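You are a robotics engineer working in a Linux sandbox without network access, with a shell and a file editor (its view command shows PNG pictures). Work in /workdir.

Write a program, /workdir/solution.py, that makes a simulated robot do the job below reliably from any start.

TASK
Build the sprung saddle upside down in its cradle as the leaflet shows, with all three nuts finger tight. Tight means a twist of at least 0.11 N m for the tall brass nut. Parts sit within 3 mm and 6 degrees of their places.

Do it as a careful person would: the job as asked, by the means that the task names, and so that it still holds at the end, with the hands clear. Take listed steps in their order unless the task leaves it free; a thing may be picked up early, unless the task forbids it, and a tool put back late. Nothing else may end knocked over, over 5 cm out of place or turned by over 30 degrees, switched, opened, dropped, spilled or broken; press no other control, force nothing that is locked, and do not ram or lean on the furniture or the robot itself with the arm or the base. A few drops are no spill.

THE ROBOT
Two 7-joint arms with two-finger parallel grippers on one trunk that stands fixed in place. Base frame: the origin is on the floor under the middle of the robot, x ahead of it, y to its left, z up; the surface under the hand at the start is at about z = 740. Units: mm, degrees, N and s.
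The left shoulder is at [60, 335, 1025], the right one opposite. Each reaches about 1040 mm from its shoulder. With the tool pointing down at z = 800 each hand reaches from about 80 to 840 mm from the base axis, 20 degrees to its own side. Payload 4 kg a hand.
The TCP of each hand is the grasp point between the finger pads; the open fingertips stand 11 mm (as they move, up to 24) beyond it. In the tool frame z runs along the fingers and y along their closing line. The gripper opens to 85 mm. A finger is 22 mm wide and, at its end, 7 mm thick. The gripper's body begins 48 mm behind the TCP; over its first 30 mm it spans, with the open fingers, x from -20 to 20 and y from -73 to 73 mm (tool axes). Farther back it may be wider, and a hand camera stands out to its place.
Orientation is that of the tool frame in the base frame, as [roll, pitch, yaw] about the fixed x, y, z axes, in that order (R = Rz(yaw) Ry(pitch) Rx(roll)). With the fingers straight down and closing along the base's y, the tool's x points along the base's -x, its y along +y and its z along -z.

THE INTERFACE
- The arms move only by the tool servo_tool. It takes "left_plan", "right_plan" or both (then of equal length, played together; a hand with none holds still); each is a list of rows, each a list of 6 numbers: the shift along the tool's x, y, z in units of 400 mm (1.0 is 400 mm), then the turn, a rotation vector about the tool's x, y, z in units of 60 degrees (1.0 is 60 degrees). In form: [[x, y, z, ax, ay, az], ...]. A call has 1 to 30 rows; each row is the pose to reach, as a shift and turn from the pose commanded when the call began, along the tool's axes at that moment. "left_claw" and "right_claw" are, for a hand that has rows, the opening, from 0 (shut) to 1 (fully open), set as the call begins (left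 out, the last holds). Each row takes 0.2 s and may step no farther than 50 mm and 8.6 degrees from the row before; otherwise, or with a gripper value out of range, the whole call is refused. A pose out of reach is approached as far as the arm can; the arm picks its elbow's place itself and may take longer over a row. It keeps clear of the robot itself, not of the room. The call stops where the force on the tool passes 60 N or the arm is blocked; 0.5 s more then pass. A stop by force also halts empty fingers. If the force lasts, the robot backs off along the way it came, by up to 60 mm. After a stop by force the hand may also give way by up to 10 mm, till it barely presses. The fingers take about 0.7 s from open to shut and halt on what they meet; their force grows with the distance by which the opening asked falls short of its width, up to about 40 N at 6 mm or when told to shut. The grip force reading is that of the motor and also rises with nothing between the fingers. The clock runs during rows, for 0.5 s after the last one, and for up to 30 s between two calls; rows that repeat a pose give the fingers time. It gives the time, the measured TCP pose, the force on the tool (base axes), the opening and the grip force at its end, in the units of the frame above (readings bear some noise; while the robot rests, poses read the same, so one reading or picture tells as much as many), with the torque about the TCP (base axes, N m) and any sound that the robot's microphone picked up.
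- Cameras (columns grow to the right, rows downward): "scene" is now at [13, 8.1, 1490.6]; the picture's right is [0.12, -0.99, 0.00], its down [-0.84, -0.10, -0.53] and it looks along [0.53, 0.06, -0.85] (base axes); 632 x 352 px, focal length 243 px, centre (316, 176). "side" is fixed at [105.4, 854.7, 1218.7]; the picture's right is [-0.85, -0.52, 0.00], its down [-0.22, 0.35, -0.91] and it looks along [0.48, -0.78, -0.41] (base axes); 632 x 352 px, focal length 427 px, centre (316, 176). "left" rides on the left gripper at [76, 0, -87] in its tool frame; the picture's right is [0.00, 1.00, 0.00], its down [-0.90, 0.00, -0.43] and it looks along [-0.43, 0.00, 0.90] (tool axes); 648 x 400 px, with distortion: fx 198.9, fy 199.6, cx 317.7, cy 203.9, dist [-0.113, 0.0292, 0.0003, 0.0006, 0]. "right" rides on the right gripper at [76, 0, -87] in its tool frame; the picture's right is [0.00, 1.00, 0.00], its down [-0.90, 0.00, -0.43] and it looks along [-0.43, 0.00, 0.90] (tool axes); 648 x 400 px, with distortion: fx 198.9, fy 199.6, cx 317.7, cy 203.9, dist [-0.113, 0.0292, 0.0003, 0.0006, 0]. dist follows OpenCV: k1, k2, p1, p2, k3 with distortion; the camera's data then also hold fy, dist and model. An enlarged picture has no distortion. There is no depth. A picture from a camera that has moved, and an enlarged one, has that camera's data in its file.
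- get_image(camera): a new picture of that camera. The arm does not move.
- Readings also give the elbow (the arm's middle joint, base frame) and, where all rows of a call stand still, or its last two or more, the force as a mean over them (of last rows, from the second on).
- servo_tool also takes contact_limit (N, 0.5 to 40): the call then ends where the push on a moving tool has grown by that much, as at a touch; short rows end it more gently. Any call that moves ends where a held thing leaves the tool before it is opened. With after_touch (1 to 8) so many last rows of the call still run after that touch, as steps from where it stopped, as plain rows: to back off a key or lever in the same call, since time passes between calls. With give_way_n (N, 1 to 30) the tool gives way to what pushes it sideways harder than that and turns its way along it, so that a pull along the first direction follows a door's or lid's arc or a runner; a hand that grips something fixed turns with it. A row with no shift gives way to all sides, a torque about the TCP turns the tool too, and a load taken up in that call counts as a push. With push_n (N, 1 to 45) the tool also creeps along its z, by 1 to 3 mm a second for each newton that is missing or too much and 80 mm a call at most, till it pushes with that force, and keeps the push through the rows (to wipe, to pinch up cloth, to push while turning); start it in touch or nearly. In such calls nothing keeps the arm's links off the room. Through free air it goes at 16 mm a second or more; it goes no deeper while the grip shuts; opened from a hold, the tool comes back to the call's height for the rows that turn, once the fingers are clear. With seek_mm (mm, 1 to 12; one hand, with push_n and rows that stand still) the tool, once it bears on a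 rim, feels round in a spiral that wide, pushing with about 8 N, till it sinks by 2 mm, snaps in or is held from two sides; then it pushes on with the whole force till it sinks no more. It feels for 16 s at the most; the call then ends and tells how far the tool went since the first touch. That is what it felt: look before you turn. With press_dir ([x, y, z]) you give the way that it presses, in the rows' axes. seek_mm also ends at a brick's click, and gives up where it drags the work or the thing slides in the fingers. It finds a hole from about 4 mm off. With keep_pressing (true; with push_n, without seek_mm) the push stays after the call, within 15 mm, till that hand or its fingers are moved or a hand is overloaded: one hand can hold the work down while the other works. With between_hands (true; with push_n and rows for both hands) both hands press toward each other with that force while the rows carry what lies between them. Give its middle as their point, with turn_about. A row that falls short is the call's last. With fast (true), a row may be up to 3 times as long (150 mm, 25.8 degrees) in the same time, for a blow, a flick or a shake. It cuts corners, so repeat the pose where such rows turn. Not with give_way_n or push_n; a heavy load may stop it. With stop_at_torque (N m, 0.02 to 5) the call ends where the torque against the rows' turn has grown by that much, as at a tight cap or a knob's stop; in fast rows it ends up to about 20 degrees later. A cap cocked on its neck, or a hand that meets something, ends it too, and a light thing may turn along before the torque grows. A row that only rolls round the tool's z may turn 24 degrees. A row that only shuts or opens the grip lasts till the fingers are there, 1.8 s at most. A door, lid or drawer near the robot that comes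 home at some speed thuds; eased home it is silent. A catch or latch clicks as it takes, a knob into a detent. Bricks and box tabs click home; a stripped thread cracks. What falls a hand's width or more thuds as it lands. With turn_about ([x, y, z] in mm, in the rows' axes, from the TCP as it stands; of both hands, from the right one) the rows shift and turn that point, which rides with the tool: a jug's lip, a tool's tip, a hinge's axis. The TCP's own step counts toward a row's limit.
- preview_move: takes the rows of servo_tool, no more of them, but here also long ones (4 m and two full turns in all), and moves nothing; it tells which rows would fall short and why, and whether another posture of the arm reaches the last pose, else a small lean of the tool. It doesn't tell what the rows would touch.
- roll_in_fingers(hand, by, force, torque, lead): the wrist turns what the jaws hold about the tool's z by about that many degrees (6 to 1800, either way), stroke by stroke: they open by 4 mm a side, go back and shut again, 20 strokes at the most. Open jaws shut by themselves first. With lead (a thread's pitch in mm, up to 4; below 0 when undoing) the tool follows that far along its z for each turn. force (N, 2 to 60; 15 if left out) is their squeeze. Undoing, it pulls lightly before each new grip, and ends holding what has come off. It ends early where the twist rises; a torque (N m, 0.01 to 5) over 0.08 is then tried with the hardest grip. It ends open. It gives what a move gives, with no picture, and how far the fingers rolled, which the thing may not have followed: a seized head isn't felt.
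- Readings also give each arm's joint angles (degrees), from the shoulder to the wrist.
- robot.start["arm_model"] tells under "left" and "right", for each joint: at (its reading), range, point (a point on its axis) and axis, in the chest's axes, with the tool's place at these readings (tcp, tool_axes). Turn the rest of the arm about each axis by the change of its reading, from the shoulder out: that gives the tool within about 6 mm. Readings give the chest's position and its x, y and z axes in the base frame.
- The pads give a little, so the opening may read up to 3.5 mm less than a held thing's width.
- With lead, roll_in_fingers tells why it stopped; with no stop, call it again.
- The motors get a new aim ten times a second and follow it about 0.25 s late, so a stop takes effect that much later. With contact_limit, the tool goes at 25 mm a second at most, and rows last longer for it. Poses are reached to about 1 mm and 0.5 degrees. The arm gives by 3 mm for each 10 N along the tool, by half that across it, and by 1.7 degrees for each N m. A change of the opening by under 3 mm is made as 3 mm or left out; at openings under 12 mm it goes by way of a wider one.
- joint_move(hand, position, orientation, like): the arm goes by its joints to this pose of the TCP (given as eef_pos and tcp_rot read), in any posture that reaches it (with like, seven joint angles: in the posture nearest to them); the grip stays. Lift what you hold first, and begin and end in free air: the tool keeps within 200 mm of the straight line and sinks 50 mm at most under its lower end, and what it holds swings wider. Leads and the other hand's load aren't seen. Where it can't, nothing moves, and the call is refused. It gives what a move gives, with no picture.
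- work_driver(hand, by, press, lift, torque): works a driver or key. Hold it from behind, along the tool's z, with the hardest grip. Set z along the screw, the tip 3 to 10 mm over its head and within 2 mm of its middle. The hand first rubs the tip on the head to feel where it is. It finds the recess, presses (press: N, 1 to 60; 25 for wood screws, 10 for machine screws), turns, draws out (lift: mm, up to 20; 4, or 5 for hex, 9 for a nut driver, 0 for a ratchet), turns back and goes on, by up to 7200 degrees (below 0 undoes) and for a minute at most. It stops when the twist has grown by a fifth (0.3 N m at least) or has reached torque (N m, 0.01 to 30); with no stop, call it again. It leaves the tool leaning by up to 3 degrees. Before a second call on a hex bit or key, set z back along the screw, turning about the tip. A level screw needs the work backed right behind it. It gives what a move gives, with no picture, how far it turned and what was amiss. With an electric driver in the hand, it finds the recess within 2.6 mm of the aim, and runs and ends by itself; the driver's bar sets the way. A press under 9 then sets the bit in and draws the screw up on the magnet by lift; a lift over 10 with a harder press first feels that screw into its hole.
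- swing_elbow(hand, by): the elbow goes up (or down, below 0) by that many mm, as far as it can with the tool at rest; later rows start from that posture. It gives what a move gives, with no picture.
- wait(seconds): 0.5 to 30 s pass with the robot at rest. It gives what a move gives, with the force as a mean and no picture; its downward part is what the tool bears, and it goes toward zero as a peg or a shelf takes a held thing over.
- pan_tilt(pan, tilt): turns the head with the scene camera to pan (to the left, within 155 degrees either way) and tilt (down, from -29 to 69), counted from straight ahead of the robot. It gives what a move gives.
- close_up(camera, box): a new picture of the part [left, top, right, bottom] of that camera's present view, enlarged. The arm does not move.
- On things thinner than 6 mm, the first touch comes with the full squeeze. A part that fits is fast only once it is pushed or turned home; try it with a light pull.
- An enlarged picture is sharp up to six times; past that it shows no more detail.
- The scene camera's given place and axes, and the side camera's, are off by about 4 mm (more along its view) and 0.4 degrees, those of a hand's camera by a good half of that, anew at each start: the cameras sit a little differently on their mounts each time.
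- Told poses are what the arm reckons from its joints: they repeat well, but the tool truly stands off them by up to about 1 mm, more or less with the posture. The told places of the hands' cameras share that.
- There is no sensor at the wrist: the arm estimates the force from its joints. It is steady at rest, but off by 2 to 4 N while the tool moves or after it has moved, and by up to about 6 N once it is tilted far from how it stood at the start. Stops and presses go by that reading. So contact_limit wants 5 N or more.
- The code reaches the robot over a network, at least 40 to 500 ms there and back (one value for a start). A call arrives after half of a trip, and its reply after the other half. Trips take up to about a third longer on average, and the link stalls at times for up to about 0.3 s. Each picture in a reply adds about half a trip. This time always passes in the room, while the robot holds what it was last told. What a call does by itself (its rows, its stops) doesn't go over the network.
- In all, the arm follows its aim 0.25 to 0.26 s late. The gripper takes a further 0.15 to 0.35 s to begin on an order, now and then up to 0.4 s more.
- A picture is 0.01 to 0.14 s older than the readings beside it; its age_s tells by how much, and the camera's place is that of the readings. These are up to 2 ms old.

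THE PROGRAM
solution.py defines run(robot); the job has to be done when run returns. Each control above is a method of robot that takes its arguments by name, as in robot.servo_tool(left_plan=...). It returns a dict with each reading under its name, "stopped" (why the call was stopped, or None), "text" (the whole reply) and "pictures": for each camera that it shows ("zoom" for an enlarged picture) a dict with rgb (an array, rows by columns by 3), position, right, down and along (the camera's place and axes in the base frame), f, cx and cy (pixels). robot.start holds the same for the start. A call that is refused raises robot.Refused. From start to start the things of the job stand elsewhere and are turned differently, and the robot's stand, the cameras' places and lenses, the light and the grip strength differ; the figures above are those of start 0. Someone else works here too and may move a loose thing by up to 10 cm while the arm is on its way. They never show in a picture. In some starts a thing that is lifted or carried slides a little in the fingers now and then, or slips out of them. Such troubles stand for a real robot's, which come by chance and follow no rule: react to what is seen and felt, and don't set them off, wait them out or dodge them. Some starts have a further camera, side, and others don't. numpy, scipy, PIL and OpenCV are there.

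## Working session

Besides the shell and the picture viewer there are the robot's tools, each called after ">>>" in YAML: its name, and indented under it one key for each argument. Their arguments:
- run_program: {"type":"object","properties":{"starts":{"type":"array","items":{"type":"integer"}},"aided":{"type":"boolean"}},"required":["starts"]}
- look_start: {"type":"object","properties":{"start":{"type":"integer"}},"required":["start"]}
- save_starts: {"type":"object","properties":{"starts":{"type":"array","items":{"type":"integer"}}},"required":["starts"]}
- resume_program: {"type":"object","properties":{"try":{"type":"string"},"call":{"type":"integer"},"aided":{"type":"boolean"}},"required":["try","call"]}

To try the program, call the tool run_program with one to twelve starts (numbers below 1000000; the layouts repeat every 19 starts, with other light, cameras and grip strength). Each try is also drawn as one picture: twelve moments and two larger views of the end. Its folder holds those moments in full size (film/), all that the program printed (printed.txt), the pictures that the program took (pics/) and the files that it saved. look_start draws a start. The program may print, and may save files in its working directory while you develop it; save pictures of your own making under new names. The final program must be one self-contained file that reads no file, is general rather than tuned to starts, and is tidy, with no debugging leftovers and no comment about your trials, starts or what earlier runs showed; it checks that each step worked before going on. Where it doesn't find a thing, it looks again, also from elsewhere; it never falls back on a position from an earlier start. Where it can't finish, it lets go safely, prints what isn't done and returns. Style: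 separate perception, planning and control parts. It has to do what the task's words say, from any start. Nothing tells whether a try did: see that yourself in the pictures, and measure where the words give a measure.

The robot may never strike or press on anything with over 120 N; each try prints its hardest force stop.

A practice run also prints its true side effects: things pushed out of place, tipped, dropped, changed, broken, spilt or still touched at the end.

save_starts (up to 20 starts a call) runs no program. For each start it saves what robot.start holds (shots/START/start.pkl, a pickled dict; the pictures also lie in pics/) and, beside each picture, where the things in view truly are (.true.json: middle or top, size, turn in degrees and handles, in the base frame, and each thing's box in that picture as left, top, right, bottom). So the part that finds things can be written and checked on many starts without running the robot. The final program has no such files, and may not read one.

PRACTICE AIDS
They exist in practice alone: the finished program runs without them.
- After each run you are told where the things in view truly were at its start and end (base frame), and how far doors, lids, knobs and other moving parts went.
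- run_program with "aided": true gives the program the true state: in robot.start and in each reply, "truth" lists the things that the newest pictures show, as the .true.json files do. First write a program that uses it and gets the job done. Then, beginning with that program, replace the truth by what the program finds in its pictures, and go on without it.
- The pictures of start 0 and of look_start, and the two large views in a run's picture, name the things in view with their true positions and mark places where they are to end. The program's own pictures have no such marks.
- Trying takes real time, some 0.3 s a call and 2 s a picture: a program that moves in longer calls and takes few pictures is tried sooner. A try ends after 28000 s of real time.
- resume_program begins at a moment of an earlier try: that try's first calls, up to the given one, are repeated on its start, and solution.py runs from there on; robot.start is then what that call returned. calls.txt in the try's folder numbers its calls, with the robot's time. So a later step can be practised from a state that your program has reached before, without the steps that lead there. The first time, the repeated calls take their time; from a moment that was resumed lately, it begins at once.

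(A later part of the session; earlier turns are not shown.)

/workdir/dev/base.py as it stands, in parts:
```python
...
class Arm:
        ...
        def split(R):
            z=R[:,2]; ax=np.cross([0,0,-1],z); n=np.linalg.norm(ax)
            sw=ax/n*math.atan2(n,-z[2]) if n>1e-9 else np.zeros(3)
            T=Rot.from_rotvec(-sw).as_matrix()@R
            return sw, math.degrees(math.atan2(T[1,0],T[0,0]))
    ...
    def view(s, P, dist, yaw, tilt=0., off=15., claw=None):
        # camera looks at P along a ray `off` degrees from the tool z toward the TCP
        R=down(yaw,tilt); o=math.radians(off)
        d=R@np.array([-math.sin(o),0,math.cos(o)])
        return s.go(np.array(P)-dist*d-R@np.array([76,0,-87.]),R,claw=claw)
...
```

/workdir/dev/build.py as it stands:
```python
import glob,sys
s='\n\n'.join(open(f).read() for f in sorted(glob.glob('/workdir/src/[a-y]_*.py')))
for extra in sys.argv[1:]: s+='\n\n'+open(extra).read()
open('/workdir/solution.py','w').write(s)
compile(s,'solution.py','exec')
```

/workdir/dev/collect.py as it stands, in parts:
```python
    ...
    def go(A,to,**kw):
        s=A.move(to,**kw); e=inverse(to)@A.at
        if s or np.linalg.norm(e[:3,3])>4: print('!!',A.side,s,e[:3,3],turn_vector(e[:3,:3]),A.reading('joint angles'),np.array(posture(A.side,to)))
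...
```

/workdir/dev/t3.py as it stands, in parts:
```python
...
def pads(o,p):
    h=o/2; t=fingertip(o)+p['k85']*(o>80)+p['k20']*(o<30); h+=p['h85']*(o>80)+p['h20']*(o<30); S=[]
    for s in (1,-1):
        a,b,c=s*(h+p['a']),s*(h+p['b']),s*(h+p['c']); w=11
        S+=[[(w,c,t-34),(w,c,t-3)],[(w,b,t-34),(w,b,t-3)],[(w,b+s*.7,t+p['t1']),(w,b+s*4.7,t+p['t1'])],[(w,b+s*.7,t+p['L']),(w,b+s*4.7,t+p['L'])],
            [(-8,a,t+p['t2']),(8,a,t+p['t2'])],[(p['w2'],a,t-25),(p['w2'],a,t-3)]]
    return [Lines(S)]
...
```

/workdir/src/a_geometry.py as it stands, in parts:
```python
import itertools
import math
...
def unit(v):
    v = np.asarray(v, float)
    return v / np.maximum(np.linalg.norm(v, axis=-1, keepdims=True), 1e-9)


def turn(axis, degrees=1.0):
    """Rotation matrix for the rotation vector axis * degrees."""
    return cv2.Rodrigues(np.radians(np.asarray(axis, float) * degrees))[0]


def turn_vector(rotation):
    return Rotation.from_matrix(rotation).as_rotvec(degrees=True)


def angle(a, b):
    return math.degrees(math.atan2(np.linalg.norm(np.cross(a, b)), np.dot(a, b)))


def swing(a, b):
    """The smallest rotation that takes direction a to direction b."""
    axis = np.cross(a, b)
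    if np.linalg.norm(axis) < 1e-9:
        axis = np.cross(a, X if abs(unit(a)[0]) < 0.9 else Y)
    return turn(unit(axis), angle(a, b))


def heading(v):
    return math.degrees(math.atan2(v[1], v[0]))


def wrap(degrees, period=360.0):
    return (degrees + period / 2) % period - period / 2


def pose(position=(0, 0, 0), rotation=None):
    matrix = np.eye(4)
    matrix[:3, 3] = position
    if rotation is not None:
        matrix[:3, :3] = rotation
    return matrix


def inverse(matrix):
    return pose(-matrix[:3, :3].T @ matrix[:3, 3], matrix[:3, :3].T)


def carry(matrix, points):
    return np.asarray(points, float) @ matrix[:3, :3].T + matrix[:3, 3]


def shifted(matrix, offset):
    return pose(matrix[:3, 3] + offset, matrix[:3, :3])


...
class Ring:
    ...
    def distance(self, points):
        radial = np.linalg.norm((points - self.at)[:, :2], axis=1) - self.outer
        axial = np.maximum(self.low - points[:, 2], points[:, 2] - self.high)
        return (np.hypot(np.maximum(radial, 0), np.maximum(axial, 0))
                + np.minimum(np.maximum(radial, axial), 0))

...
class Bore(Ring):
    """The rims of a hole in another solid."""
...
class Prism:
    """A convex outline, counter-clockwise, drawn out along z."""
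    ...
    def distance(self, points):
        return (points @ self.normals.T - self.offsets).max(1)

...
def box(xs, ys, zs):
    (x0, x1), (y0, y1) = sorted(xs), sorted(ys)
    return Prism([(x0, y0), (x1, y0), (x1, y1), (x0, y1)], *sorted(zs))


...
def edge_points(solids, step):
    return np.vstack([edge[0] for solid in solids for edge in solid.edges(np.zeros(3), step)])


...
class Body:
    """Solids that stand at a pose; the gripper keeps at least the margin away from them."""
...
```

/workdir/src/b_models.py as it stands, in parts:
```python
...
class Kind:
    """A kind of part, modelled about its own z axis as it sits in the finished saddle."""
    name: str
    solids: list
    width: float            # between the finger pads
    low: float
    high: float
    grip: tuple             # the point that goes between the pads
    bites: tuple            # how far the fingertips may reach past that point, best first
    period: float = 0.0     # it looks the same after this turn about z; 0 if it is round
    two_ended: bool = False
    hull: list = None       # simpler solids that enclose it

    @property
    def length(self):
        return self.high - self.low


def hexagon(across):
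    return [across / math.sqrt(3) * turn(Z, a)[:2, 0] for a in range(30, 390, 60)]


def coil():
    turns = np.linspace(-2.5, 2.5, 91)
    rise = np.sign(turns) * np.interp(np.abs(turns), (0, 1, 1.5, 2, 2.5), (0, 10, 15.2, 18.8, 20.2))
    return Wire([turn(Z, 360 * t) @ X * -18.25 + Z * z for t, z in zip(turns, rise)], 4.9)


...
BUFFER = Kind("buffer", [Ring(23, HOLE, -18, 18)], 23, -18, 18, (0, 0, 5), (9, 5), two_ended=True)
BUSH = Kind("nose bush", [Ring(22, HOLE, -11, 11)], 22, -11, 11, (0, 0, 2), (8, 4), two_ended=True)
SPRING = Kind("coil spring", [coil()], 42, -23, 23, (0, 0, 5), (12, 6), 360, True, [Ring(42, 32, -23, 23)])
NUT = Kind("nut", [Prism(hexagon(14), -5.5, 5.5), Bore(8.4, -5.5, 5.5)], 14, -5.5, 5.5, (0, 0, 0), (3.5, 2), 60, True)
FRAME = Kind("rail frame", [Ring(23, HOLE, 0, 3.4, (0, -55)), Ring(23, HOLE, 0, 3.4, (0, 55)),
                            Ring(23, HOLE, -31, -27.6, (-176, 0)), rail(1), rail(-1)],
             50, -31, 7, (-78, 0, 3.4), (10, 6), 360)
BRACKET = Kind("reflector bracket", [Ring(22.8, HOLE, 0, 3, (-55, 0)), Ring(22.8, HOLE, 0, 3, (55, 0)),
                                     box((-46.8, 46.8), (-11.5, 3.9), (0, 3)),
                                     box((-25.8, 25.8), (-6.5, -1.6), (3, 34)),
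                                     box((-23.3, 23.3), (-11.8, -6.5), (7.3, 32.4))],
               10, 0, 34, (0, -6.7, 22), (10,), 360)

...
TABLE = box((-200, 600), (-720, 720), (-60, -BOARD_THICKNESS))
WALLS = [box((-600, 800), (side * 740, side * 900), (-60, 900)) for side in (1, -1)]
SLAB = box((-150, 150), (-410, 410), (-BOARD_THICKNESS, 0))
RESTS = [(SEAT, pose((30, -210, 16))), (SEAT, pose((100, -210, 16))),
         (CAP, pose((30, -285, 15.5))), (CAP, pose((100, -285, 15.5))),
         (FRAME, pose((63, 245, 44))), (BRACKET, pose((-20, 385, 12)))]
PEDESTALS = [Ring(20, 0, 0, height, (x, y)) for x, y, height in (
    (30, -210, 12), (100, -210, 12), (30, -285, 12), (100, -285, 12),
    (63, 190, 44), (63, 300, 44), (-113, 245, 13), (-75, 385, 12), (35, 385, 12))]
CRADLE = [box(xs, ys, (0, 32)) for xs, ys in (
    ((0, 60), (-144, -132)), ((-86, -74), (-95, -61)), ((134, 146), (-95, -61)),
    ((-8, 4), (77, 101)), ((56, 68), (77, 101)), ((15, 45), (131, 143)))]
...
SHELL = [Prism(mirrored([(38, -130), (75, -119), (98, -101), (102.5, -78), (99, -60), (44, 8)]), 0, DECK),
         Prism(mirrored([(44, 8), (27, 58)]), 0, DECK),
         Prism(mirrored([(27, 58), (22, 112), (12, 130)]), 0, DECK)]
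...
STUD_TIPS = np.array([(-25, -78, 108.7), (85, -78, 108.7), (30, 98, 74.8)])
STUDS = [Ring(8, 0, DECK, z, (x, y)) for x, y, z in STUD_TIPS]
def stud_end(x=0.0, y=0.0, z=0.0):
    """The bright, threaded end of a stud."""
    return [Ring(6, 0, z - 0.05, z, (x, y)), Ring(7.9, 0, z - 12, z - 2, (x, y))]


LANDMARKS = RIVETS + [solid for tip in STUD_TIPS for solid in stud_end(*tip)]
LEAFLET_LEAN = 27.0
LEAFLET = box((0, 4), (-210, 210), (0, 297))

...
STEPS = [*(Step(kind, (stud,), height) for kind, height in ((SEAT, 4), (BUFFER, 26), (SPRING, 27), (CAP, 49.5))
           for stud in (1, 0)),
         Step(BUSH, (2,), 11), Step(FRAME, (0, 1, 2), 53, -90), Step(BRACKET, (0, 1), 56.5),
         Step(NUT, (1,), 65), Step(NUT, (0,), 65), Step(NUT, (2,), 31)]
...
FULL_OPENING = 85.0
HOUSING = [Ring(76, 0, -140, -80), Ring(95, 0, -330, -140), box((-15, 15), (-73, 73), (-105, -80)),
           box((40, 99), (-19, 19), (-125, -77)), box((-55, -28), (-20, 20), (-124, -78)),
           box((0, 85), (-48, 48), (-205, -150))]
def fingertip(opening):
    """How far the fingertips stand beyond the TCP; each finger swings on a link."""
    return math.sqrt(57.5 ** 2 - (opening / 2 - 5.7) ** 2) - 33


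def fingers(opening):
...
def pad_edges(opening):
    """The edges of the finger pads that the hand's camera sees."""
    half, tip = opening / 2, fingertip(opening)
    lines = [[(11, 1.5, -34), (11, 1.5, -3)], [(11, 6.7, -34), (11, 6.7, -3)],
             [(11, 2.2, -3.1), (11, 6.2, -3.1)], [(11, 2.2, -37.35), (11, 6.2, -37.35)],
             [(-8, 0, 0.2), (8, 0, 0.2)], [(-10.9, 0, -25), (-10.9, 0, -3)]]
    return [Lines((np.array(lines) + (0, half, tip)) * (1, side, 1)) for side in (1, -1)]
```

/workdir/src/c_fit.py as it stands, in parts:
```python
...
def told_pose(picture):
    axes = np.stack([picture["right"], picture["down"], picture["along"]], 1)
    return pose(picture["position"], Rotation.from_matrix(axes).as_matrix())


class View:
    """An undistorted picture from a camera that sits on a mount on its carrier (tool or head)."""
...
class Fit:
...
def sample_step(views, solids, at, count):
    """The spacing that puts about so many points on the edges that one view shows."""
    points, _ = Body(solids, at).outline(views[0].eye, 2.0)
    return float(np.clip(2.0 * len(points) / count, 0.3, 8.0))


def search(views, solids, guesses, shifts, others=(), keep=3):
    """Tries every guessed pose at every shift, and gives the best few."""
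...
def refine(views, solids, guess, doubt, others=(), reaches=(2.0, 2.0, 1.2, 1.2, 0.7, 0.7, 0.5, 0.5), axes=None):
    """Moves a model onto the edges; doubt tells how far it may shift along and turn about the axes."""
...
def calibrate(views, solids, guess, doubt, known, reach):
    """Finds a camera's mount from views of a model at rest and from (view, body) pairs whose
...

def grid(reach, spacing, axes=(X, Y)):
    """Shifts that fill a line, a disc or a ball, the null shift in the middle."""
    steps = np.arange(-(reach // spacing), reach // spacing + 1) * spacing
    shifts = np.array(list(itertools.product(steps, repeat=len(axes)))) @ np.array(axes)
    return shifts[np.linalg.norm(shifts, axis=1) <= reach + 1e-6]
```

View /workdir/dev/m1.png

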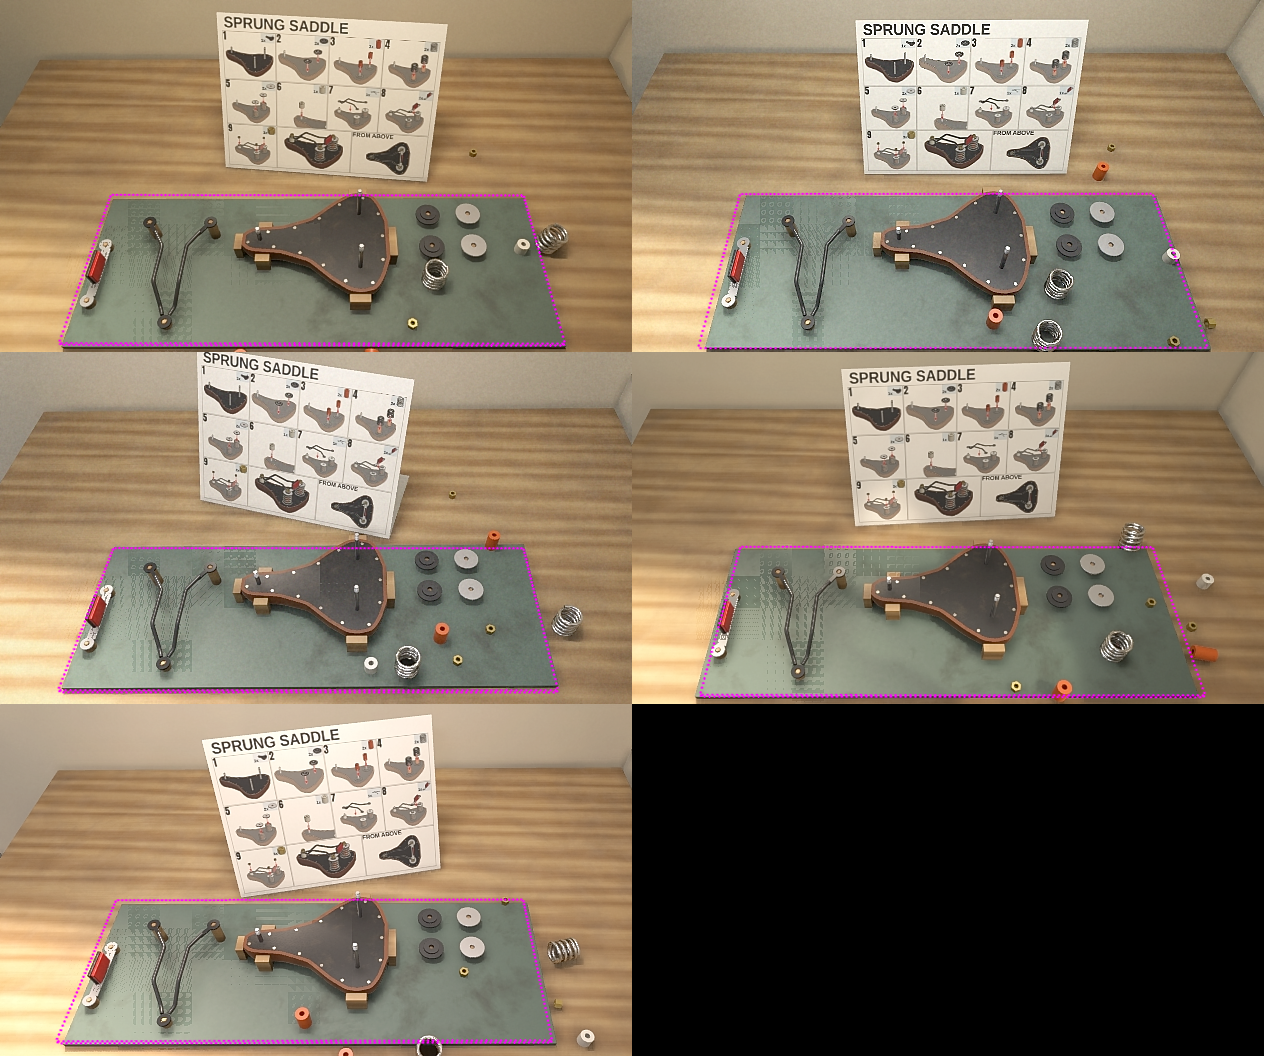

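```bash
cd /workdir; python3 - <<'E'
s=open('src/b_models.py').read()
s=s.replace('''    hull: list = None       # simpler solids that enclose it

    @property
    def length(self):
        return self.high - self.low
''','''    hull: list = None       # simpler solids that enclose it
    flats: tuple = None     # the turns about z at which the pads lie flat on it; None for any

    @property
    def keyed(self):
        """Whether it fits only at one turn about z."""
        return self.period == 360 and not self.two_ended

    @functools.cached_property
    def rim(self):
        return edge_points(self.hull or self.solids, 4)

    def depth(self, rotation):
        """How far its lowest point lies under its origin."""
        return -(self.rim @ rotation[2]).min()
''')
s=s.replace('''NUT = Kind("nut", [Prism(hexagon(14), -5.5, 5.5), Bore(8.4, -5.5, 5.5)], 14, -5.5, 5.5, (0, 0, 0), (3.5, 2), 60, True)''',
'''NUT = Kind("nut", [Prism(hexagon(14), -5.5, 5.5), Bore(8.4, -5.5, 5.5)], 14, -5.5, 5.5, (0, 0, 0), (3.5, 2),
           60, True, flats=tuple(range(30, 360, 60)))''')
s=s.replace("(10, 6), 360)","(10, 6), 360, flats=(0, 180))").replace("(10,), 360)","(10,), 360, flats=(0, 180))")
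open('src/b_models.py','w').write(s)
s=open('src/a_geometry.py').read()
s=s.replace("import itertools","import functools\nimport itertools")
open('src/a_geometry.py','w').write(s)
s=open('src/c_fit.py').read()
s=s.replace("0.3, 8.0))","0.3, 25.0))")
s=s.replace('''def grid(''','''def remount(view, seen, true):
    """The camera's mount at which a body that it sees at one pose would stand at its true pose."""
    return inverse(view.carrier) @ true @ inverse(seen) @ view.at


def grid(''')
open('src/c_fit.py','w').write(s)
E
cat > src/d_scene.py <<'E'
# ======================================================================================
# Perception: where the board, the saddle and the parts are
# ======================================================================================


@dataclass(eq=False)
class Part:
    kind: Kind
    at: np.ndarray
    located: bool = False   # seen from near by, not only from afar

    @property
    def body(self):
        return Body(self.kind.solids, self.at)

    @property
    def tilt(self):
        return angle(self.at[:3, 2], Z)


class Scene:
    """What is known of the table at present."""

    def __init__(self, board):
        self.board = self.saddle = board
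        self.leaflet = None
        self.loose, self.fitted = [], []

    def fixtures(self):
        bodies = [Body([TABLE], self.board, 1.0), Body([SLAB], self.board, 1.0),
                  Body(SHELL, self.saddle, 1.0), *(Body([stud], self.saddle) for stud in STUDS),
                  *(Body([solid], self.board, 1.5) for solid in CRADLE + PEDESTALS),
                  *(Body([wall], self.board, 25.0) for wall in WALLS)]
        if self.leaflet is not None:
            bodies.append(Body([LEAFLET_STAND], self.leaflet, 12.0))
        return bodies

    def bodies(self, without=None):
        return self.fixtures() + [
            Body(part.kind.hull or part.kind.solids, part.at, 0.5 if part in self.fitted else 3.0 if part.located else 8.0)
            for part in self.loose + self.fitted if part is not without]

    def neighbours(self, point, without=None):
        """The bodies that may hide something near a point."""
        return [Body(part.kind.hull or part.kind.solids, part.at) for part in self.loose + self.fitted
                if part is not without and part.located and np.linalg.norm(part.at[:3, 3] - point) < 130]


def find_pads(view, opening):
    """The mount of a hand's camera as its own finger pads tell it, and how well they match."""
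    solids = pad_edges(opening)
    guess = search([view], solids, [view.carrier], grid(7, 1, (X, Y, Z)))[0]
    fit = refine([view], solids, guess.at, (2, 2, 2, 0.2, 0.2, 0.2), reaches=(1, 1, 0.7, 0.7, 0.5, 0.5))
    return remount(view, fit.at, view.carrier), fit.score


def find_saddle(views, guess, pads):
    """The saddle's pose and the camera's mount, from views all round and views of the pads."""
    guesses = [guess @ pose(rotation=turn(Z, yaw)) for yaw in (-1.5, 0, 1.5)]
    rough = search(views, LANDMARKS, guesses, grid(18, 2, (X, Y, Z)))[0]
    return calibrate(views, LANDMARKS, rough.at, (3, 3, 3, 0.05, 0.05, 1), pads, 4)


def find_studs(view, saddle, studs, others):
    """The saddle's pose, made exact at these studs."""
    middle = STUD_TIPS[list(studs)].mean(0)
    solids = [solid for stud in studs for solid in stud_end(*STUD_TIPS[stud] - middle)]
    rough = search([view], solids, [saddle @ pose(middle)], grid(5, 0.5), others)[0]
    fit = refine([view], solids, rough.at, (2, 2, 0.1, 0.01, 0.01, 0.5 if len(studs) > 1 else 0.01),
                 others, reaches=(0.8, 0.8, 0.6, 0.5, 0.5))
    return Fit(fit.at @ pose(-middle), fit.score)


def find_held(view, kind, expected):
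    """The pose of the part between the fingers."""
    axes = view.carrier[:3, :3]
    rough = search([view], kind.solids, [expected], grid(6, 0.75, (axes[:, 0], axes[:, 2])))[0]
    spin = 0.3 if kind.flats else 8
    return refine([view], kind.solids, rough.at, (1, 0.3, 1, 0.3, 2, spin), axes=axes, reaches=(1.2, 1.2, 0.8, 0.8, 0.5, 0.5))
E
cat > src/e_plan.py <<'E'
# ======================================================================================
# Planning: what an arm can reach, and what the gripper must keep clear of
# ======================================================================================

SHOULDERS = {"left": np.array([60.0, 335.0, 1025.0]), "right": np.array([60.0, -335.0, 1025.0])}
UPPER_ARM, FOREARM, WRIST_TO_TCP = 421.0, 314.5, 310.0
POINTING_DOWN = np.diag([1.0, -1.0, -1.0])


def attitude(yaw, pitch=0.0):
    """The tool pointing down with its camera toward yaw; pitch leans the wrist toward the camera."""
    return turn(Z, yaw) @ turn(Y, pitch) @ POINTING_DOWN


def wrist_of(tool):
    return tool[:3, 3] - WRIST_TO_TCP * tool[:3, 2]


def backed(tool, distance):
    return shifted(tool, -distance * tool[:3, 2])


def signed_angle(a, b, axis):
    return math.degrees(math.atan2(np.cross(a, b) @ axis, a @ b))


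def posture(side, tool):
    """With the elbow up: shoulder-to-wrist distance, forearm roll, wrist bend and wrist roll."""
    to_wrist = wrist_of(tool) - SHOULDERS[side]
    reach = np.linalg.norm(to_wrist)
    across = unit(np.cross(Z, to_wrist))
    cosine = (UPPER_ARM ** 2 + reach ** 2 - FOREARM ** 2) / (2 * UPPER_ARM * reach)
    elbow = turn(across, -math.degrees(math.acos(min(1.0, cosine)))) @ unit(to_wrist) * UPPER_ARM
    forearm = unit(to_wrist - elbow)
    hinge = unit(np.cross(forearm, tool[:3, 2]))
    return (reach, signed_angle(across, hinge, forearm), angle(forearm, tool[:3, 2]),
            signed_angle(hinge, -tool[:3, 1], -tool[:3, 2]))


def strain(side, tool):
    """How near a pose is to the arm's limits: 0 is easy, infinity is out of reach."""
    reach, forearm_roll, bend, roll = posture(side, tool)
    if not (262 < reach < 724 and 10 < bend < 110 and abs(forearm_roll) < 100 and abs(roll) < 150):
        return math.inf
    return (max(0, reach - 680) / 15 + max(0, 300 - reach) / 20 + max(0, 22 - bend) / 10 + max(0, bend - 95) / 10
            + max(0, abs(roll) - 100) / 30 + abs(roll) / 400 + max(0, abs(forearm_roll) - 50) / 40)


def lean_and_yaw(side, tool, roll=0.0):
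    """Splits an attitude into a lean and a yaw, the yaw counted on from the given wrist roll."""
    lean = swing(-Z, tool[:3, 2])
    outward = heading(wrist_of(tool) - SHOULDERS[side])
    return turn_vector(lean), outward + roll + wrap(heading(lean.T @ tool[:3, 0]) - outward - roll)


def straight_path(side, start, end, stride, roll=0.0):
    """Poses a row apart from start to end; the tool turns the way that its wrist allows."""
    (lean_a, yaw_a), (lean_b, yaw_b) = lean_and_yaw(side, start, roll), lean_and_yaw(side, end)
    if abs(wrap(yaw_b - yaw_a)) < 20 and abs(roll) < 150:
        yaw_b = yaw_a + wrap(yaw_b - yaw_a)
    shift = end[:3, 3] - start[:3, 3]
    rows = max(1, math.ceil(np.linalg.norm(shift) / stride),
               math.ceil(math.hypot(yaw_b - yaw_a, np.linalg.norm(lean_b - lean_a)) / 8))
    return [pose(start[:3, 3] + share * shift,
                 turn(lean_a + share * (lean_b - lean_a)) @ attitude(yaw_a + share * (yaw_b - yaw_a)))
            for share in np.arange(1, rows + 1) / rows]


def path_through(side, waypoints, stride, roll=0.0):
    poses = waypoints[:1]
    for waypoint in waypoints[1:]:
        poses += straight_path(side, poses[-1], waypoint, stride, roll)
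        roll = 0.0
    return poses[1:]


@functools.cache
def gripper_shape(opening):
    solids = fingers(opening) + HOUSING
    return solids, np.vstack([edge_points(fingers(opening), 6), edge_points(HOUSING, 15)])


class Obstacles:
    """Tells how near the gripper comes to a set of bodies."""

    def __init__(self, bodies):
        self.bodies = bodies
        rims = [carry(body.at, edge_points(body.solids, 5)) for body in bodies]
        self.points = np.vstack(rims)
        self.owners = np.repeat(np.arange(len(rims)), [len(rim) for rim in rims])
        self.lows, self.highs = np.array([rim.min(0) for rim in rims]), np.array([rim.max(0) for rim in rims])
        self.margins = np.array([body.margin for body in bodies])

    def gaps(self, tool, opening, horizon, load=None):
        """The room left to each body beyond its margin, counted up to the horizon."""
        solids, points = gripper_shape(round(opening))
        points = carry(tool, points if load is None else np.vstack([points, load]))
        gaps = self.margins + horizon
        lows, highs = self.lows - gaps[:, None], self.highs + gaps[:, None]
        near = (lows < points.max(0)).all(1) & (highs > points.min(0)).all(1)
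        for k in np.flatnonzero(near):
            inside = points[((points > lows[k]) & (points < highs[k])).all(1)]
            if len(inside):
                gaps[k] = min(gaps[k], self.bodies[k].distance(inside).min())
        local = carry(inverse(tool), self.points)
        close = (np.abs(local - (20, 0, -150)) < np.array([80, 75, 180]) + horizon + 15).all(1) & near[self.owners]
        if close.any():
            np.minimum.at(gaps, self.owners[close], Body(solids).distance(local[close]))
        return gaps - self.margins

    def crowding(self, tool, opening, horizon=8.0):
        """0 if all bodies are beyond the horizon, infinity if one is too near."""
        gaps = self.gaps(tool, opening, horizon)
        return math.inf if gaps.min() < 0 else float((1 - gaps / horizon).sum())


def plan_route(side, start, end, roll, opening, load, scene, obstacles):
    """Waypoints that take the gripper and its load from start to end, or None."""
    comfort = 25.0
    allowed = np.minimum(obstacles.gaps(start, opening, comfort, load), obstacles.gaps(end, opening, comfort, load))
    routes = [[end]]
    floor = scene.board[2, 3]
    for height in (110, 165, 220, 300):
        a, b = (shifted(tool, Z * max(0, floor + height - tool[2, 3])) for tool in (start, end))
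        routes.append([a, b, end])
        for hub_x in (60, -40):
            hubs = []
            for tool in (a, b):
                x, y, z = carry(inverse(scene.board), tool[:3, 3])
                place = carry(scene.board, (min(x, hub_x), y, z))
                hubs.append(pose(place, attitude(lean_and_yaw(side, tool)[1])))
            routes.append([a, *hubs, b, end])
    for waypoints in routes:
        poses = path_through(side, [start, *waypoints], 20.0, roll)
        reaches = [posture(side, tool)[0] for tool in poses]
        if max(reaches) < 730 and min(reaches) > 255 and all(
                (obstacles.gaps(tool, opening, comfort, load) > allowed - 1).all() for tool in poses):
            return waypoints
    return None


def viewpoint(camera, target, distance, yaw, pitch, ahead, aside=0.0):
    """The tool pose from which its camera sees target so many degrees ahead (to the fingers) and aside."""
    rotation = attitude(yaw, pitch)
    ray = rotation @ unit([-math.tan(math.radians(ahead)), math.tan(math.radians(aside)), 1])
    return pose(target - distance * ray - rotation @ camera[:3, 3], rotation)


def plan_views(side, camera, target, distance, directions, obstacles, yaws=range(-120, 121, 30)):
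    """Tool poses of one attitude that see the target in these (ahead, aside) directions, and their cost."""
    outward = heading(target - SHOULDERS[side])
    options = []
    for yaw, pitch in itertools.product(yaws, (0, -12, 12, -25, 25)):
        tools = [viewpoint(camera, target, distance, outward + yaw, pitch, *direction) for direction in directions]
        options.append((np.mean([strain(side, tool) for tool in tools]) + abs(pitch) / 10, tools))
    for cost, tools in sorted(options, key=lambda option: option[0]):
        if cost < math.inf and all(obstacles.gaps(tool, 60, 20).min() >= 19 for tool in tools):
            return cost, tools
    return math.inf, None


# ======================================================================================
# Planning: how to take a part and where to put it
# ======================================================================================

APPROACH = 55.0
STEEPEST_LEAN = 52.0


@dataclass
class Transfer:
    """A way to move a part: the tool's poses as it takes the part and as it lets go."""
    side: str
    pick: np.ndarray
    opening: float
    put: np.ndarray
    drop: float     # how far the part falls when it is let go
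    cost: float


def grasp(kind, pitch, bite, slide):
    """The tool's pose in the frame of a part that it holds."""
    rotation = attitude(0, pitch)
    return pose(kind.grip - rotation @ (slide, 0, fingertip(kind.width) - bite), rotation)


def grip_frames(part, any_turn):
    """The part's frame, turned about its z to each way that the pads may close on it, with a cost."""
    kind = part.kind
    ends = [part.at, part.at @ pose(rotation=turn(Y, 180))] if kind.two_ended else [part.at]
    for end in (end for end in ends if end[2, 2] > -0.2):
        level = heading(-end[2, :2]) if end[2, 2] < 0.995 else 0.0
        spins = [(spin, 0.0) for spin in kind.flats or ()]
        if not kind.flats or any_turn and not kind.keyed:
            spins += [(level + spin, 1.5 * bool(kind.flats)) for spin in range(0, 360, 15)]
        for spin, cost in spins:
            frame = end @ pose(rotation=turn(Z, spin))
            if abs(frame[2, 1]) < 0.4:
                yield frame, spin, cost + 3 * abs(frame[2, 1])


def pick_options(part, sides, pitches, any_turn):
    """(cost, side, spin, pitch, bite, slide, tool) for all grasps within reach, cheapest first."""
    kind, options = part.kind, []
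    for (frame, spin, cost), pitch in itertools.product(grip_frames(part, any_turn), pitches):
        tool = frame @ grasp(kind, pitch, kind.bites[0], 0)
        lean = angle(tool[:3, 2], -Z)
        for side, fee in sides.items():
            effort = cost + fee + max(strain(side, tool), strain(side, backed(tool, APPROACH))) if lean <= STEEPEST_LEAN else math.inf
            if effort < math.inf:
                effort += abs(pitch) / (25 if any_turn else 5) + (lean / 40) ** 2
                options += [(effort + rank + abs(slide) / (6 if any_turn else 2), side, spin, pitch, bite, slide,
                             frame @ grasp(kind, pitch, bite, slide))
                            for rank, bite in enumerate(kind.bites) for slide in (0, 3.5, -3.5, 7, -7)]
    return sorted(options, key=lambda option: option[0])


def plan_transfer(part, sides, pitches, any_turn, places, obstacles):
    """The best way to take a part to one of the places; places(side, spin, pitch) lists
    (cost, the part's frame there, how far it must be lifted on the way), cheapest first."""
    kind = part.kind

    @functools.cache
    def best_put(side, spin, pitch, bite, slide):
        best = math.inf, None, 0
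        for cost, place in places(side, spin, pitch)[:24]:
            if cost >= best[0]:
                break
            for drop in (0, 2, 4, 6):
                tool = shifted(place @ grasp(kind, pitch, bite, slide), Z * drop)
                crowding = obstacles.crowding(tool, kind.width)
                if crowding < math.inf:
                    total = cost + drop / 2 + crowding + obstacles.crowding(tool, kind.width + 10)
                    best = min(best, (total, tool, drop), key=lambda option: option[0])
                    break
        return best

    best, tried = None, 0
    for cost, side, spin, pitch, bite, slide, tool in pick_options(part, sides, pitches, any_turn):
        if best and (cost >= best.cost or tried > 40):
            break
        if not places(side, spin * kind.keyed, pitch) or obstacles.crowding(tool, kind.width) == math.inf:
            continue
        room, opening = min((max(obstacles.crowding(backed(tool, back), kind.width + play) for back in (0, 25, APPROACH))
                             + 10 / play, kind.width + play) for play in (14, 8))
        if room < math.inf:
            put_cost, put, drop = best_put(side, spin * kind.keyed, pitch, bite, slide)
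            tried += put_cost < math.inf
            if cost + room + put_cost < (best.cost if best else math.inf):
                best = Transfer(side, tool, opening, put, drop, cost + room + put_cost)
    return best


def headroom(step):
    """How far over its place a part is clear of its studs."""
    return STUD_TIPS[step.studs[0], 2] - step.place[2, 3] - (0 if step.kind is FRAME else step.kind.low)


def lookout(tool, step):
    """From over its place, where the hand goes to see the studs past the part."""
    aside = {FRAME: 25 * X, BRACKET: 25 * Y}.get(step.kind, (step.kind.width / 2 + 18) * X)
    return shifted(tool, 12 * Z - tool[:3, :3] @ aside * (1, 1, 0))


def plan_fitting(scene, part, step, sides):
    """A way to take the part straight to its place on the saddle, or None."""
    kind, goal = part.kind, scene.saddle @ step.place
    if kind is NUT:
        goal = shifted(goal, Z * (headroom(step) - 2))

    @functools.cache
    def places(side, spin, pitch):
        found = []
        for yaw in [spin] if kind.keyed else range(0, 360, 15):
            frame = goal @ pose(rotation=turn(Z, yaw))
            tool = frame @ grasp(kind, pitch, kind.bites[0], 0)
            over = shifted(tool, Z * (2 if kind is NUT else headroom(step)))
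            found.append((max(strain(side, at) for at in (tool, shifted(over, 12 * Z), lookout(over, step))), frame))
        return sorted((place for place in found if place[0] < math.inf), key=lambda place: place[0])

    pitches = (0,) if kind is NUT else (0, 10, -10, 20, -20, 30, -30)
    return plan_transfer(part, sides, pitches, False, places, Obstacles(scene.bodies(without=part)))


def free_spots(scene, part, step):
    """Clear spots on the board from which an arm can take a part to its place, with a cost."""
    bodies = scene.bodies(without=part)[2:]
    over = scene.saddle @ step.place
    spots = []
    for x, y in itertools.product(range(-110, 111, 44), range(-370, 371, 37)):
        point = carry(scene.board, (x, y, 0))
        room = min(body.distance(point[None] + 12 * Z)[0] for body in bodies)
        onward = min(sum(strain(side, pose(at + height * Z, attitude(heading(at - SHOULDERS[side]))))
                         for at, height in ((point, 20), (point, 90), (over[:3, 3], headroom(step) + 45)))
                     for side in SHOULDERS)
        if room > part.kind.width / 2 + 25 and onward < math.inf:
            spots.append((onward + 40 / room + np.linalg.norm(point - part.at[:3, 3]) / 500, point))
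    return sorted(spots, key=lambda spot: spot[0])


def plan_standing(scene, part, step, sides):
    """A way to stand the part upright on a clear spot of the board, or None."""
    kind, spots = part.kind, free_spots(scene, part, step)[:20]

    @functools.cache
    def reachable(side, lean):
        found = []
        for (cost, point), yaw in itertools.product(spots, range(0, 360, 30)):
            tool = pose(point + 20 * Z, attitude(yaw, lean))
            found.append((cost + max(strain(side, tool), strain(side, shifted(tool, 50 * Z))), point, yaw))
        return sorted((spot for spot in found if spot[0] < math.inf), key=lambda spot: spot[0])[:12]

    @functools.cache
    def places(side, spin, pitch):
        found = []
        for topple in (0, 12, 24):
            lean = pitch - math.copysign(topple, pitch)
            if topple <= abs(pitch) and abs(lean) <= STEEPEST_LEAN:
                for cost, point, yaw in reachable(side, lean):
                    rotation = turn(Z, yaw) @ turn(Y, lean - pitch)
                    found.append((cost + topple / 6 + (lean / 40) ** 2, pose(point + Z * kind.depth(rotation), rotation)))
        return sorted(found, key=lambda place: place[0])

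    pitches = [sign * pitch for pitch in (0, 12, 24, 36, 45, 52, 64, 76) for sign in (1, -1)][1:]
    return plan_transfer(part, sides, pitches, True, places, Obstacles(scene.bodies(without=part)))
E
python3 - <<'E'
s=open('/workdir/src/b_models.py').read()
s=s.replace("LEAFLET = box((0, 4), (-210, 210), (0, 297))","LEAFLET = box((0, 1), (-210, 210), (0, 297))\nLEAFLET_STAND = box((0, 180), (-210, 210), (0, 297))")
open('/workdir/src/b_models.py','w').write(s)
E
cd dev; cat >> lib.py <<'E'
exec(open('/workdir/dev/truthlib.py').read())
def layout(s):
    import json
    seen={}
    for f in glob.glob(f'/workdir/shots/{s}/pics/*.true.json'):
        for t in json.load(open(f))['things']: seen[(t['name'],tuple(t['centre']))]=t
    return list(seen.values())
E
cat > truthlib.py <<'E'
KINDS={'tall brass nut':NUT,'orange buffer':BUFFER,'chrome coil spring':SPRING,'white nose bush':BUSH}
def true_pose(t,B):
    """approximate: the lean's direction is taken from the nearest board edge"""
    c=np.array(t['centre'],float); r=c-B; tilt=t['tilt']
    if tilt in (0,180): return pose(c,turn(Z,t['yaw']))
    d=(0 if r[0]>0 else 180) if abs(r[0])-150>abs(r[1])-410 else (90 if r[1]>0 else -90)
    if tilt>80: d=t['yaw']+90
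    R=turn(Z,d)@turn(Y,tilt)
    ph=min(range(0,360,2),key=lambda p:abs(wrap(heading((R@turn(Z,p))[:,0])-t['yaw'])))
    return pose(c,R@turn(Z,ph))
def true_scene(truth):
    T={t['name']:t for t in truth}; B=np.array(T['brown saddle top']['centre'])-[30,0,54]
    scene=Scene(pose(B))
    lf=T.get('saddle leaflet',dict(centre=B+[312,0,124],yaw=-90)); R=turn(Z,lf['yaw']+90)
    scene.leaflet=pose(np.r_[lf['centre'][:2],740]-R@X*96,R@turn(Y,27))
    scene.loose=[Part(k,scene.board@p,True) for k,p in RESTS]+[Part(KINDS[t['name']],true_pose(t,B),True) for t in truth if t['name'] in KINDS]
    return scene
E
cat > t1.py <<'E'
from lib import *
for s in map(int,sys.argv[1:]):
    scene=true_scene(layout(s)); t0=time.time(); print('== layout',s,scene.board[:3,3],len(scene.loose))
    for step in STEPS:
        parts=[p for p in scene.loose if p.kind is step.kind]
        if not parts: print('  missing',step); continue
        part=parts[0]
        for k in range(3):
            t1=time.time(); p=plan_fitting(scene,part,step,dict(right=0,left=.3)); how='fit'
            if p is None: p=plan_standing(scene,part,step,dict(right=0,left=.3)); how='stand'
            if p is None: print('  !!!',step,part.at[:3,3]-scene.board[:3,3],round(part.tilt)); break
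            hold=inverse(p.pick)@part.at; to=p.put@hold
            if how=='stand' or p.cost>6 or '-v' in sys.argv[0]: print(f'  {str(step):36s}',how,p.side,part.at[:3,3]-scene.board[:3,3],f'tilt {part.tilt:.0f} cost {p.cost:.1f} lean {angle(p.pick[:3,2],-Z):.0f}/{angle(p.put[:3,2],-Z):.0f} open {p.opening} drop {p.drop} endtilt {angle(to[:3,2],Z):.0f}',hold[:3,3],f'{time.time()-t1:.1f}s')
            if how=='fit': break
            part.at=pose(np.r_[to[:2,3],749+part.kind.high])
        scene.loose.remove(part); part.at=scene.saddle@step.place; scene.fitted.append(part)
    print('  time',round(time.time()-t0,1))
E
python3 t1.py 0 1 2 3
```

```text
== layout 0 [525.  95. 749.] 14
  time 5.8
== layout 1 [425.  95. 749.] 14
  nut on the far rear stud             stand right [ 159. -287.    0.] tilt 39 cost 9.0 lean 15/24 open 28 drop 0 endtilt 0 [-7.    0.   22.49] 4.5s
  time 9.8
== layout 2 [425.  45. 749.] 14
  buffer on the far rear stud          stand right [-176.  -93.    2.] tilt 90 cost 10.6 lean 45/45 open 37 drop 0 endtilt 180 [-0.04  0.   22.74] 2.8s
  nut on the far rear stud             stand left [-174. -401.   -4.] tilt 0 cost 7.6 lean 12/12 open 28 drop 0 endtilt 0 [-3.5   0.   22.49] 3.5s
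  time 12.3
== layout 3 [475.  95. 749.] 14
  nut on the far rear stud             fit left [-159. -379.    0.] tilt 44 cost 11.4 lean 44/0 open 28 drop 0 endtilt 0 [ 7.    0.   22.49] 0.1s
  time 5.0
```

```bash
cd /workdir; python3 - <<'E'
s=open('src/e_plan.py').read()
s=s.replace('''    reach, forearm_roll, bend, roll = posture(side, tool)
    if not (262 < reach < 724 and 10 < bend < 110 and abs(forearm_roll) < 100 and abs(roll) < 150):
        return math.inf
    return (max(0, reach - 680) / 15 +''','''    reach, forearm_roll, bend, roll = posture(side, tool)
    across = heading(wrist_of(tool) - SHOULDERS[side]) * (1 if side == "right" else -1)
    if not (262 < reach < 724 and 10 < bend < 110 and abs(forearm_roll) < 100 and abs(roll) < 150 and across < 66):
        return math.inf
    return (max(0, across - 45) / 8 + max(0, reach - 680) / 15 +''')
s=s.replace('''                            for rank, bite in enumerate(kind.bites) for slide in (0, 3.5, -3.5, 7, -7)]''',
'''                            for rank, bite in enumerate(kind.bites) for slide in slides]''')
s=s.replace('''    kind, options = part.kind, []
    for (frame, spin, cost)''','''    kind, options = part.kind, []
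    slides = (0,) if kind is NUT and not any_turn else (0, 3.5, -3.5, 7, -7)
    for (frame, spin, cost)''')
open('src/e_plan.py','w').write(s)
E
cat > src/g_control.py <<'E'
# ======================================================================================
# Control: the arms, their grippers and the cameras
# ======================================================================================


class Hitch(Exception):
    """A move or a check did not go as planned; the step can be tried again."""


class Rig:
    """The robot with its newest readings."""

    def __init__(self, robot):
        self.robot, self.readings = robot, dict(robot.start)
        self.arms = {side: Arm(self, side) for side in ("right", "left")}
        self.head = Head(self)

    def call(self, control, **arguments):
        try:
            reply = getattr(self.robot, control)(**arguments)
        except self.robot.Refused as refusal:
            raise Hitch(f"{control} was refused: {refusal}") from refusal
        self.readings.update(reply)
        return reply

    def close_up(self, camera, at, target, radius):
        """An enlarged picture, from a camera at this pose, of at least so many mm around the target."""
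        lens = self.robot.start["pictures"][camera]
        local = carry(inverse(at), target)
        flat = local[:2] / local[2]
        k1, k2 = lens.get("dist", (0, 0))[:2]
        square = flat @ flat
        pixel = lens["f"] * flat * (1 + k1 * square + k2 * square ** 2) + [lens["cx"], lens["cy"]]
        full = np.array(lens["rgb"].shape[1::-1], float)
        size = full * np.clip(2 * radius * lens["f"] * math.sqrt(1 + square) / local[2] / full[1], 1 / 6, 0.8)
        corner = np.clip(pixel - size / 2, 0, full - size)
        reply = self.call("close_up", camera=camera, box=[*map(float, corner), *map(float, corner + size)])
        return reply["pictures"]["zoom"]


class Head:
    """The camera on the head."""

    def __init__(self, rig):
        self.rig, self.mount = rig, pose()
        self.told = told_pose(rig.robot.start["pictures"]["scene"])

    def turn_to(self, pan, tilt):
        """Turns the head and gives its whole view."""
        self.rig.call("pan_tilt", pan=pan, tilt=tilt)
        picture = self.rig.call("get_image", camera="scene")["pictures"]["scene"]
        self.told = told_pose(picture)
        return View(picture, self.told, self.mount)

    def look(self, target, radius):
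        picture = self.rig.close_up("scene", self.told @ self.mount, target, radius)
        return View(picture, told_pose(picture), self.mount)


class Arm:
    """One arm with its gripper and camera."""

    def __init__(self, rig, side):
        self.rig, self.side = rig, side
        self.mount = inverse(self.at) @ told_pose(rig.robot.start["pictures"][side])

    def reading(self, name):
        return np.array(self.rig.readings[f"{self.side}_{name}"], float)

    @property
    def at(self):
        return pose(self.reading("eef_pos"),
                    Rotation.from_euler("xyz", self.reading("tcp_rot"), degrees=True).as_matrix())

    @property
    def opening(self):
        return float(self.reading("grip_width"))

    @property
    def roll(self):
        return self.reading("joint angles")[6] * (1 if self.side == "right" else -1)

    def look(self, target, radius):
        picture = self.rig.close_up(self.side, self.at @ self.mount, target, radius)
        return View(picture, self.at, self.mount, [Body(fingers(self.opening + 0.5), self.at)])

    def follow(self, poses, opening=None, **options):
        """Plays poses as rows; gives the reason if the arm was stopped."""
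        origin = self.at
        if opening is not None:
            options[f"{self.side}_claw"] = float(np.clip(opening / FULL_OPENING, 0, 1))
        for first in range(0, len(poses), 21):
            steps = [inverse(origin) @ at for at in poses[first:first + 21]]
            rows = [[*map(float, step[:3, 3] / 400), *map(float, turn_vector(step[:3, :3]) / 60)] for step in steps]
            reply = self.rig.call("servo_tool", **{f"{self.side}_plan": rows}, **options)
            if reply["stopped"]:
                return reply["stopped"]
            origin = origin @ steps[-1]
        return None

    def move(self, *waypoints, stride=40.0, rest=1, **options):
        poses = path_through(self.side, [self.at, *waypoints], stride, self.roll)
        return self.follow(poses + poses[-1:] * rest, **options)

    def glide(self, *waypoints, **options):
        """Moves through free air."""
        stopped = self.move(*waypoints, **options)
        if stopped:
            raise Hitch(f"the {self.side} arm stopped: {stopped}")

    def error(self, target):
        """How far the tool is off a pose, in mm; a degree counts as 2 mm."""
        off = inverse(target) @ self.at
        return max(np.linalg.norm(off[:3, 3]), 2 * np.linalg.norm(turn_vector(off[:3, :3])))

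    def settle(self, target, tolerance=0.4):
        """Takes out what the arm falls short of a pose."""
        for _ in range(4):
            if self.error(target) < tolerance:
                return
            self.glide(target, stride=10)
        if self.error(target) > 4 * tolerance:
            raise Hitch(f"the {self.side} arm does not get to its aim")

    def set_opening(self, opening):
        self.follow([self.at] * 2, opening)
        for _ in range(3):
            before = self.opening
            self.rig.call("wait", seconds=0.5)
            if abs(self.opening - before) < 0.4:
                break

    def raise_elbow(self):
        to_wrist = unit(wrist_of(self.at) - SHOULDERS[self.side])
        elbow = self.reading("elbow") - SHOULDERS[self.side]
        if angle(np.cross(to_wrist, elbow), np.cross(to_wrist, Z)) > 25:
            self.rig.call("swing_elbow", hand=self.side, by=200)
E
cat > dev/mech.py <<'E'
import pickle,traceback
np.set_printoptions(precision=2,suppress=True,linewidth=200)
exec(open('/workdir/dev/truthlib.py').read()) if False else None
LOG=[]
def keep(tag,v,**kw):
    LOG.append(dict(tag=tag,pic=dict(rgb=v.rgb,f=v.f,cx=v.centre[0]+.5,cy=v.centre[1]+.5),carrier=v.carrier,mount=v.mount,screens=[(b.at) for b in v.screens],**kw))
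def sh(T): return np.r_[T[:3,3],turn_vector(T[:3,:3])]
def run(robot):
    try: run2(robot)
    except Exception: traceback.print_exc(file=__import__('sys').stdout)
    pickle.dump(LOG,open('log.pkl','wb'))
def run2(robot):
    rig=Rig(robot); scene=true_scene(robot.start['truth']); B=scene.board[:3,3]; print('B',B,len(scene.loose))
    def travel(arm,to,opening=None,load=None,without=None):
        ob=Obstacles(scene.bodies(without))
        r=plan_route(arm.side,arm.at,to,arm.roll,max(arm.opening,opening or 0),load,scene,ob)
        if r is None: raise Hitch('no route')
        arm.glide(*r,opening=opening); arm.raise_elbow()
    def park(arm):
        s=1 if arm.side=='left' else -1
        y=s*min(520,s*B[1]+560); p=np.array([200,y,1130.])
        travel(arm,pose(p,attitude(heading(p-SHOULDERS[arm.side]))))
    for arm in rig.arms.values(): park(arm)
    rig.head.turn_to(0,55)
    saddles={}
    for arm in (rig.arms['left'],rig.arms['right']):
        C=carry(scene.board,[30,-20,55]); views=[]; ob=Obstacles(scene.bodies())
        for yaws in ((-100,-70),(0,30,-30),(100,70)):
            c,t=plan_views(arm.side,arm.mount,C,250,[(18,0)],ob,yaws)
            if t is None: print('noview'); continue
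            travel(arm,t[0],50); views.append(arm.look(C,140))
            if len(views)==2: pv=arm.look(carry(arm.at,[5,0,5]),45); pv.screens=[]; po=arm.opening
        m,sc=find_pads(pv,po)
        for v in views: v.mount=m
        arm.mount,f=find_saddle(views,scene.board,[(pv,Body(pad_edges(po),pv.carrier))])
        saddles[arm.side]=f.at; print(arm.side,'pads',round(sc,2),'saddle',round(f.score,2),sh(inverse(scene.board)@f.at),sh(inverse(m)@arm.mount))
        if arm.side=='left': park(arm)
    last=rig.arms['right']
    for step in STEPS:
        kind=step.kind; part=min((p for p in scene.loose if p.kind is kind),key=lambda p:p.tilt)
        plan=plan_fitting(scene,part,step,{last.side:0,**{s:1 for s in SHOULDERS if s!=last.side}})
        print('--',step,plan and plan.side,plan and round(plan.cost,1),'t',rig.readings['time'])
        arm=rig.arms[plan.side]
        if arm is not last: park(last); last=arm
        scene.saddle=saddles[arm.side]
        pre=backed(plan.pick,APPROACH)
        travel(arm,pre,plan.opening); arm.settle(pre,1)
        v=arm.look(part.at[:3,3] if kind is not FRAME else carry(part.at,[-40,0,0]),{FRAME:110,BRACKET:70}.get(kind,32))
        g=search([v],kind.solids,[part.at],grid(4,.5))[0]
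        f=refine([v],kind.solids,g.at,(2,2,.2,.1,.1,5 if kind is not FRAME else .5),reaches=(1,1,.7,.7,.5)); keep('pre',v,kind=kind.name,at=f.at,opening=arm.opening)
        print('   pre',round(f.score,2),f.at[:3,3]-part.at[:3,3])
        pick=shifted(plan.pick,f.at[:3,3]-part.at[:3,3]); part.at=f.at
        arm.glide(backed(pick,22),stride=15); arm.settle(backed(pick,22))
        s=arm.move(pick,stride=5,contact_limit=10); print('   down',s,sh(inverse(pick)@arm.at))
        arm.set_opening(0 if kind in (FRAME,BRACKET,NUT) else kind.width-4)
        print('   grip',arm.opening,arm.reading('grip_force'),arm.reading('ft_force'),sh(inverse(pick)@arm.at))
        hold=inverse(arm.at)@part.at; hold[1,3]-=carry(hold,kind.grip)[1]
        scene.loose.remove(part)
        s=arm.move(shifted(arm.at,Z*30),stride=8); print('   lift',s,arm.opening)
        put=shifted(plan.put,-plan.drop*Z); rise=2 if kind is NUT else headroom(step)
        look=lookout(shifted(put,Z*rise),step)
        travel(arm,look,load=carry(hold,kind.rim[::3])); arm.settle(look,1)
        at=arm.at@hold
        v=arm.look(at[:3,3] if kind is not FRAME else carry(at,[-40,0,0]),{FRAME:100,BRACKET:60}.get(kind,kind.width/2+14))
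        f=find_held(v,kind,at); keep('held',v,kind=kind.name,at=f.at,opening=arm.opening); h2=inverse(arm.at)@f.at
        print('   held',round(f.score,2),h2[:3,3]-hold[:3,3],turn_vector(h2[:3,:3]@hold[:3,:3].T),arm.opening); hold=h2
        studs=step.studs[:2]; mid=carry(scene.saddle,STUD_TIPS[list(studs)].mean(0)-5*Z)
        v=arm.look(mid,20 if len(studs)==1 else 70)
        f=find_studs(v,scene.saddle,studs,[Body(kind.hull or kind.solids,arm.at@hold),*scene.neighbours(mid)]); keep('stud',v,studs=studs,at=f.at,opening=arm.opening)
        print('   stud',round(f.score,2),sh(inverse(scene.saddle)@f.at))
        goal=f.at@step.place
        if not kind.keyed:
            now=arm.at@hold; a=now[:3,2]*np.sign(now[2,2]); goal=pose(goal[:3,3],swing(a,Z)@now[:3,:3])
        put=goal@inverse(hold); over=shifted(put,Z*(headroom(step)+3))
        arm.glide(shifted(over,Z*9),over,stride=15); arm.settle(over,.25); print('   over',sh(inverse(over)@arm.at),arm.reading('ft_force'))
        if kind is NUT:
            s=arm.move(shifted(over,-Z*7),stride=1,contact_limit=6); print('   tip',s,sh(inverse(over)@arm.at),arm.reading('ft_force'))
            for by,tq in ((720,None),(1800,.15),(1800,.15)):
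                r=rig.call('roll_in_fingers',hand=arm.side,by=by,lead=1.25,**({'torque':tq} if tq else {})); print('   roll',r['text'].split('\n')[0][:300],'|',r['stopped'],'|',[k for k in r if 'left' not in k and 'right' not in k],sh(inverse(put)@arm.at),arm.opening,arm.reading('ft_force'))
                if by==720: print(r['text'])
                v=arm.look(goal[:3,3],25); keep('rolled',v)
                if by==720: arm.move(shifted(arm.at,Z*2.5))
        else:
            s=arm.move(shifted(over,-Z*9),stride=1.5,contact_limit=6,rest=0); print('   enter',s,sh(inverse(over)@arm.at),arm.reading('ft_force'))
            if not s:
                if headroom(step)>18: s=arm.move(shifted(put,Z*8),stride=5,contact_limit=8,rest=0); print('   slide',s,sh(inverse(put)@arm.at),arm.reading('ft_force'))
                s=arm.move(shifted(put,Z*(plan.drop or -2)),stride=1.5,contact_limit=8); print('   seat',s,sh(inverse(put)@arm.at),arm.reading('ft_force'))
            arm.set_opening(kind.width+10)
        arm.glide(shifted(arm.at,Z*(headroom(step)+25)),stride=15)
        part.at=goal; scene.fitted.append(part)
        v=arm.look(goal[:3,3],{FRAME:110,BRACKET:70}.get(kind,40)); keep('after',v,kind=kind.name,at=goal,opening=arm.opening)
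        print('   truth',[(t['centre'],t['tilt']) for t in rig.readings.get('truth',[]) if np.linalg.norm(np.array(t['centre'])[:2]-goal[:2,3])<(100 if kind.keyed else 15) and kind.name.split()[-1] in t['name']],goal[:3,3])
    park(last)
E
cd dev; python3 build.py truthlib.py mech.py
```

```text
(no output)
```

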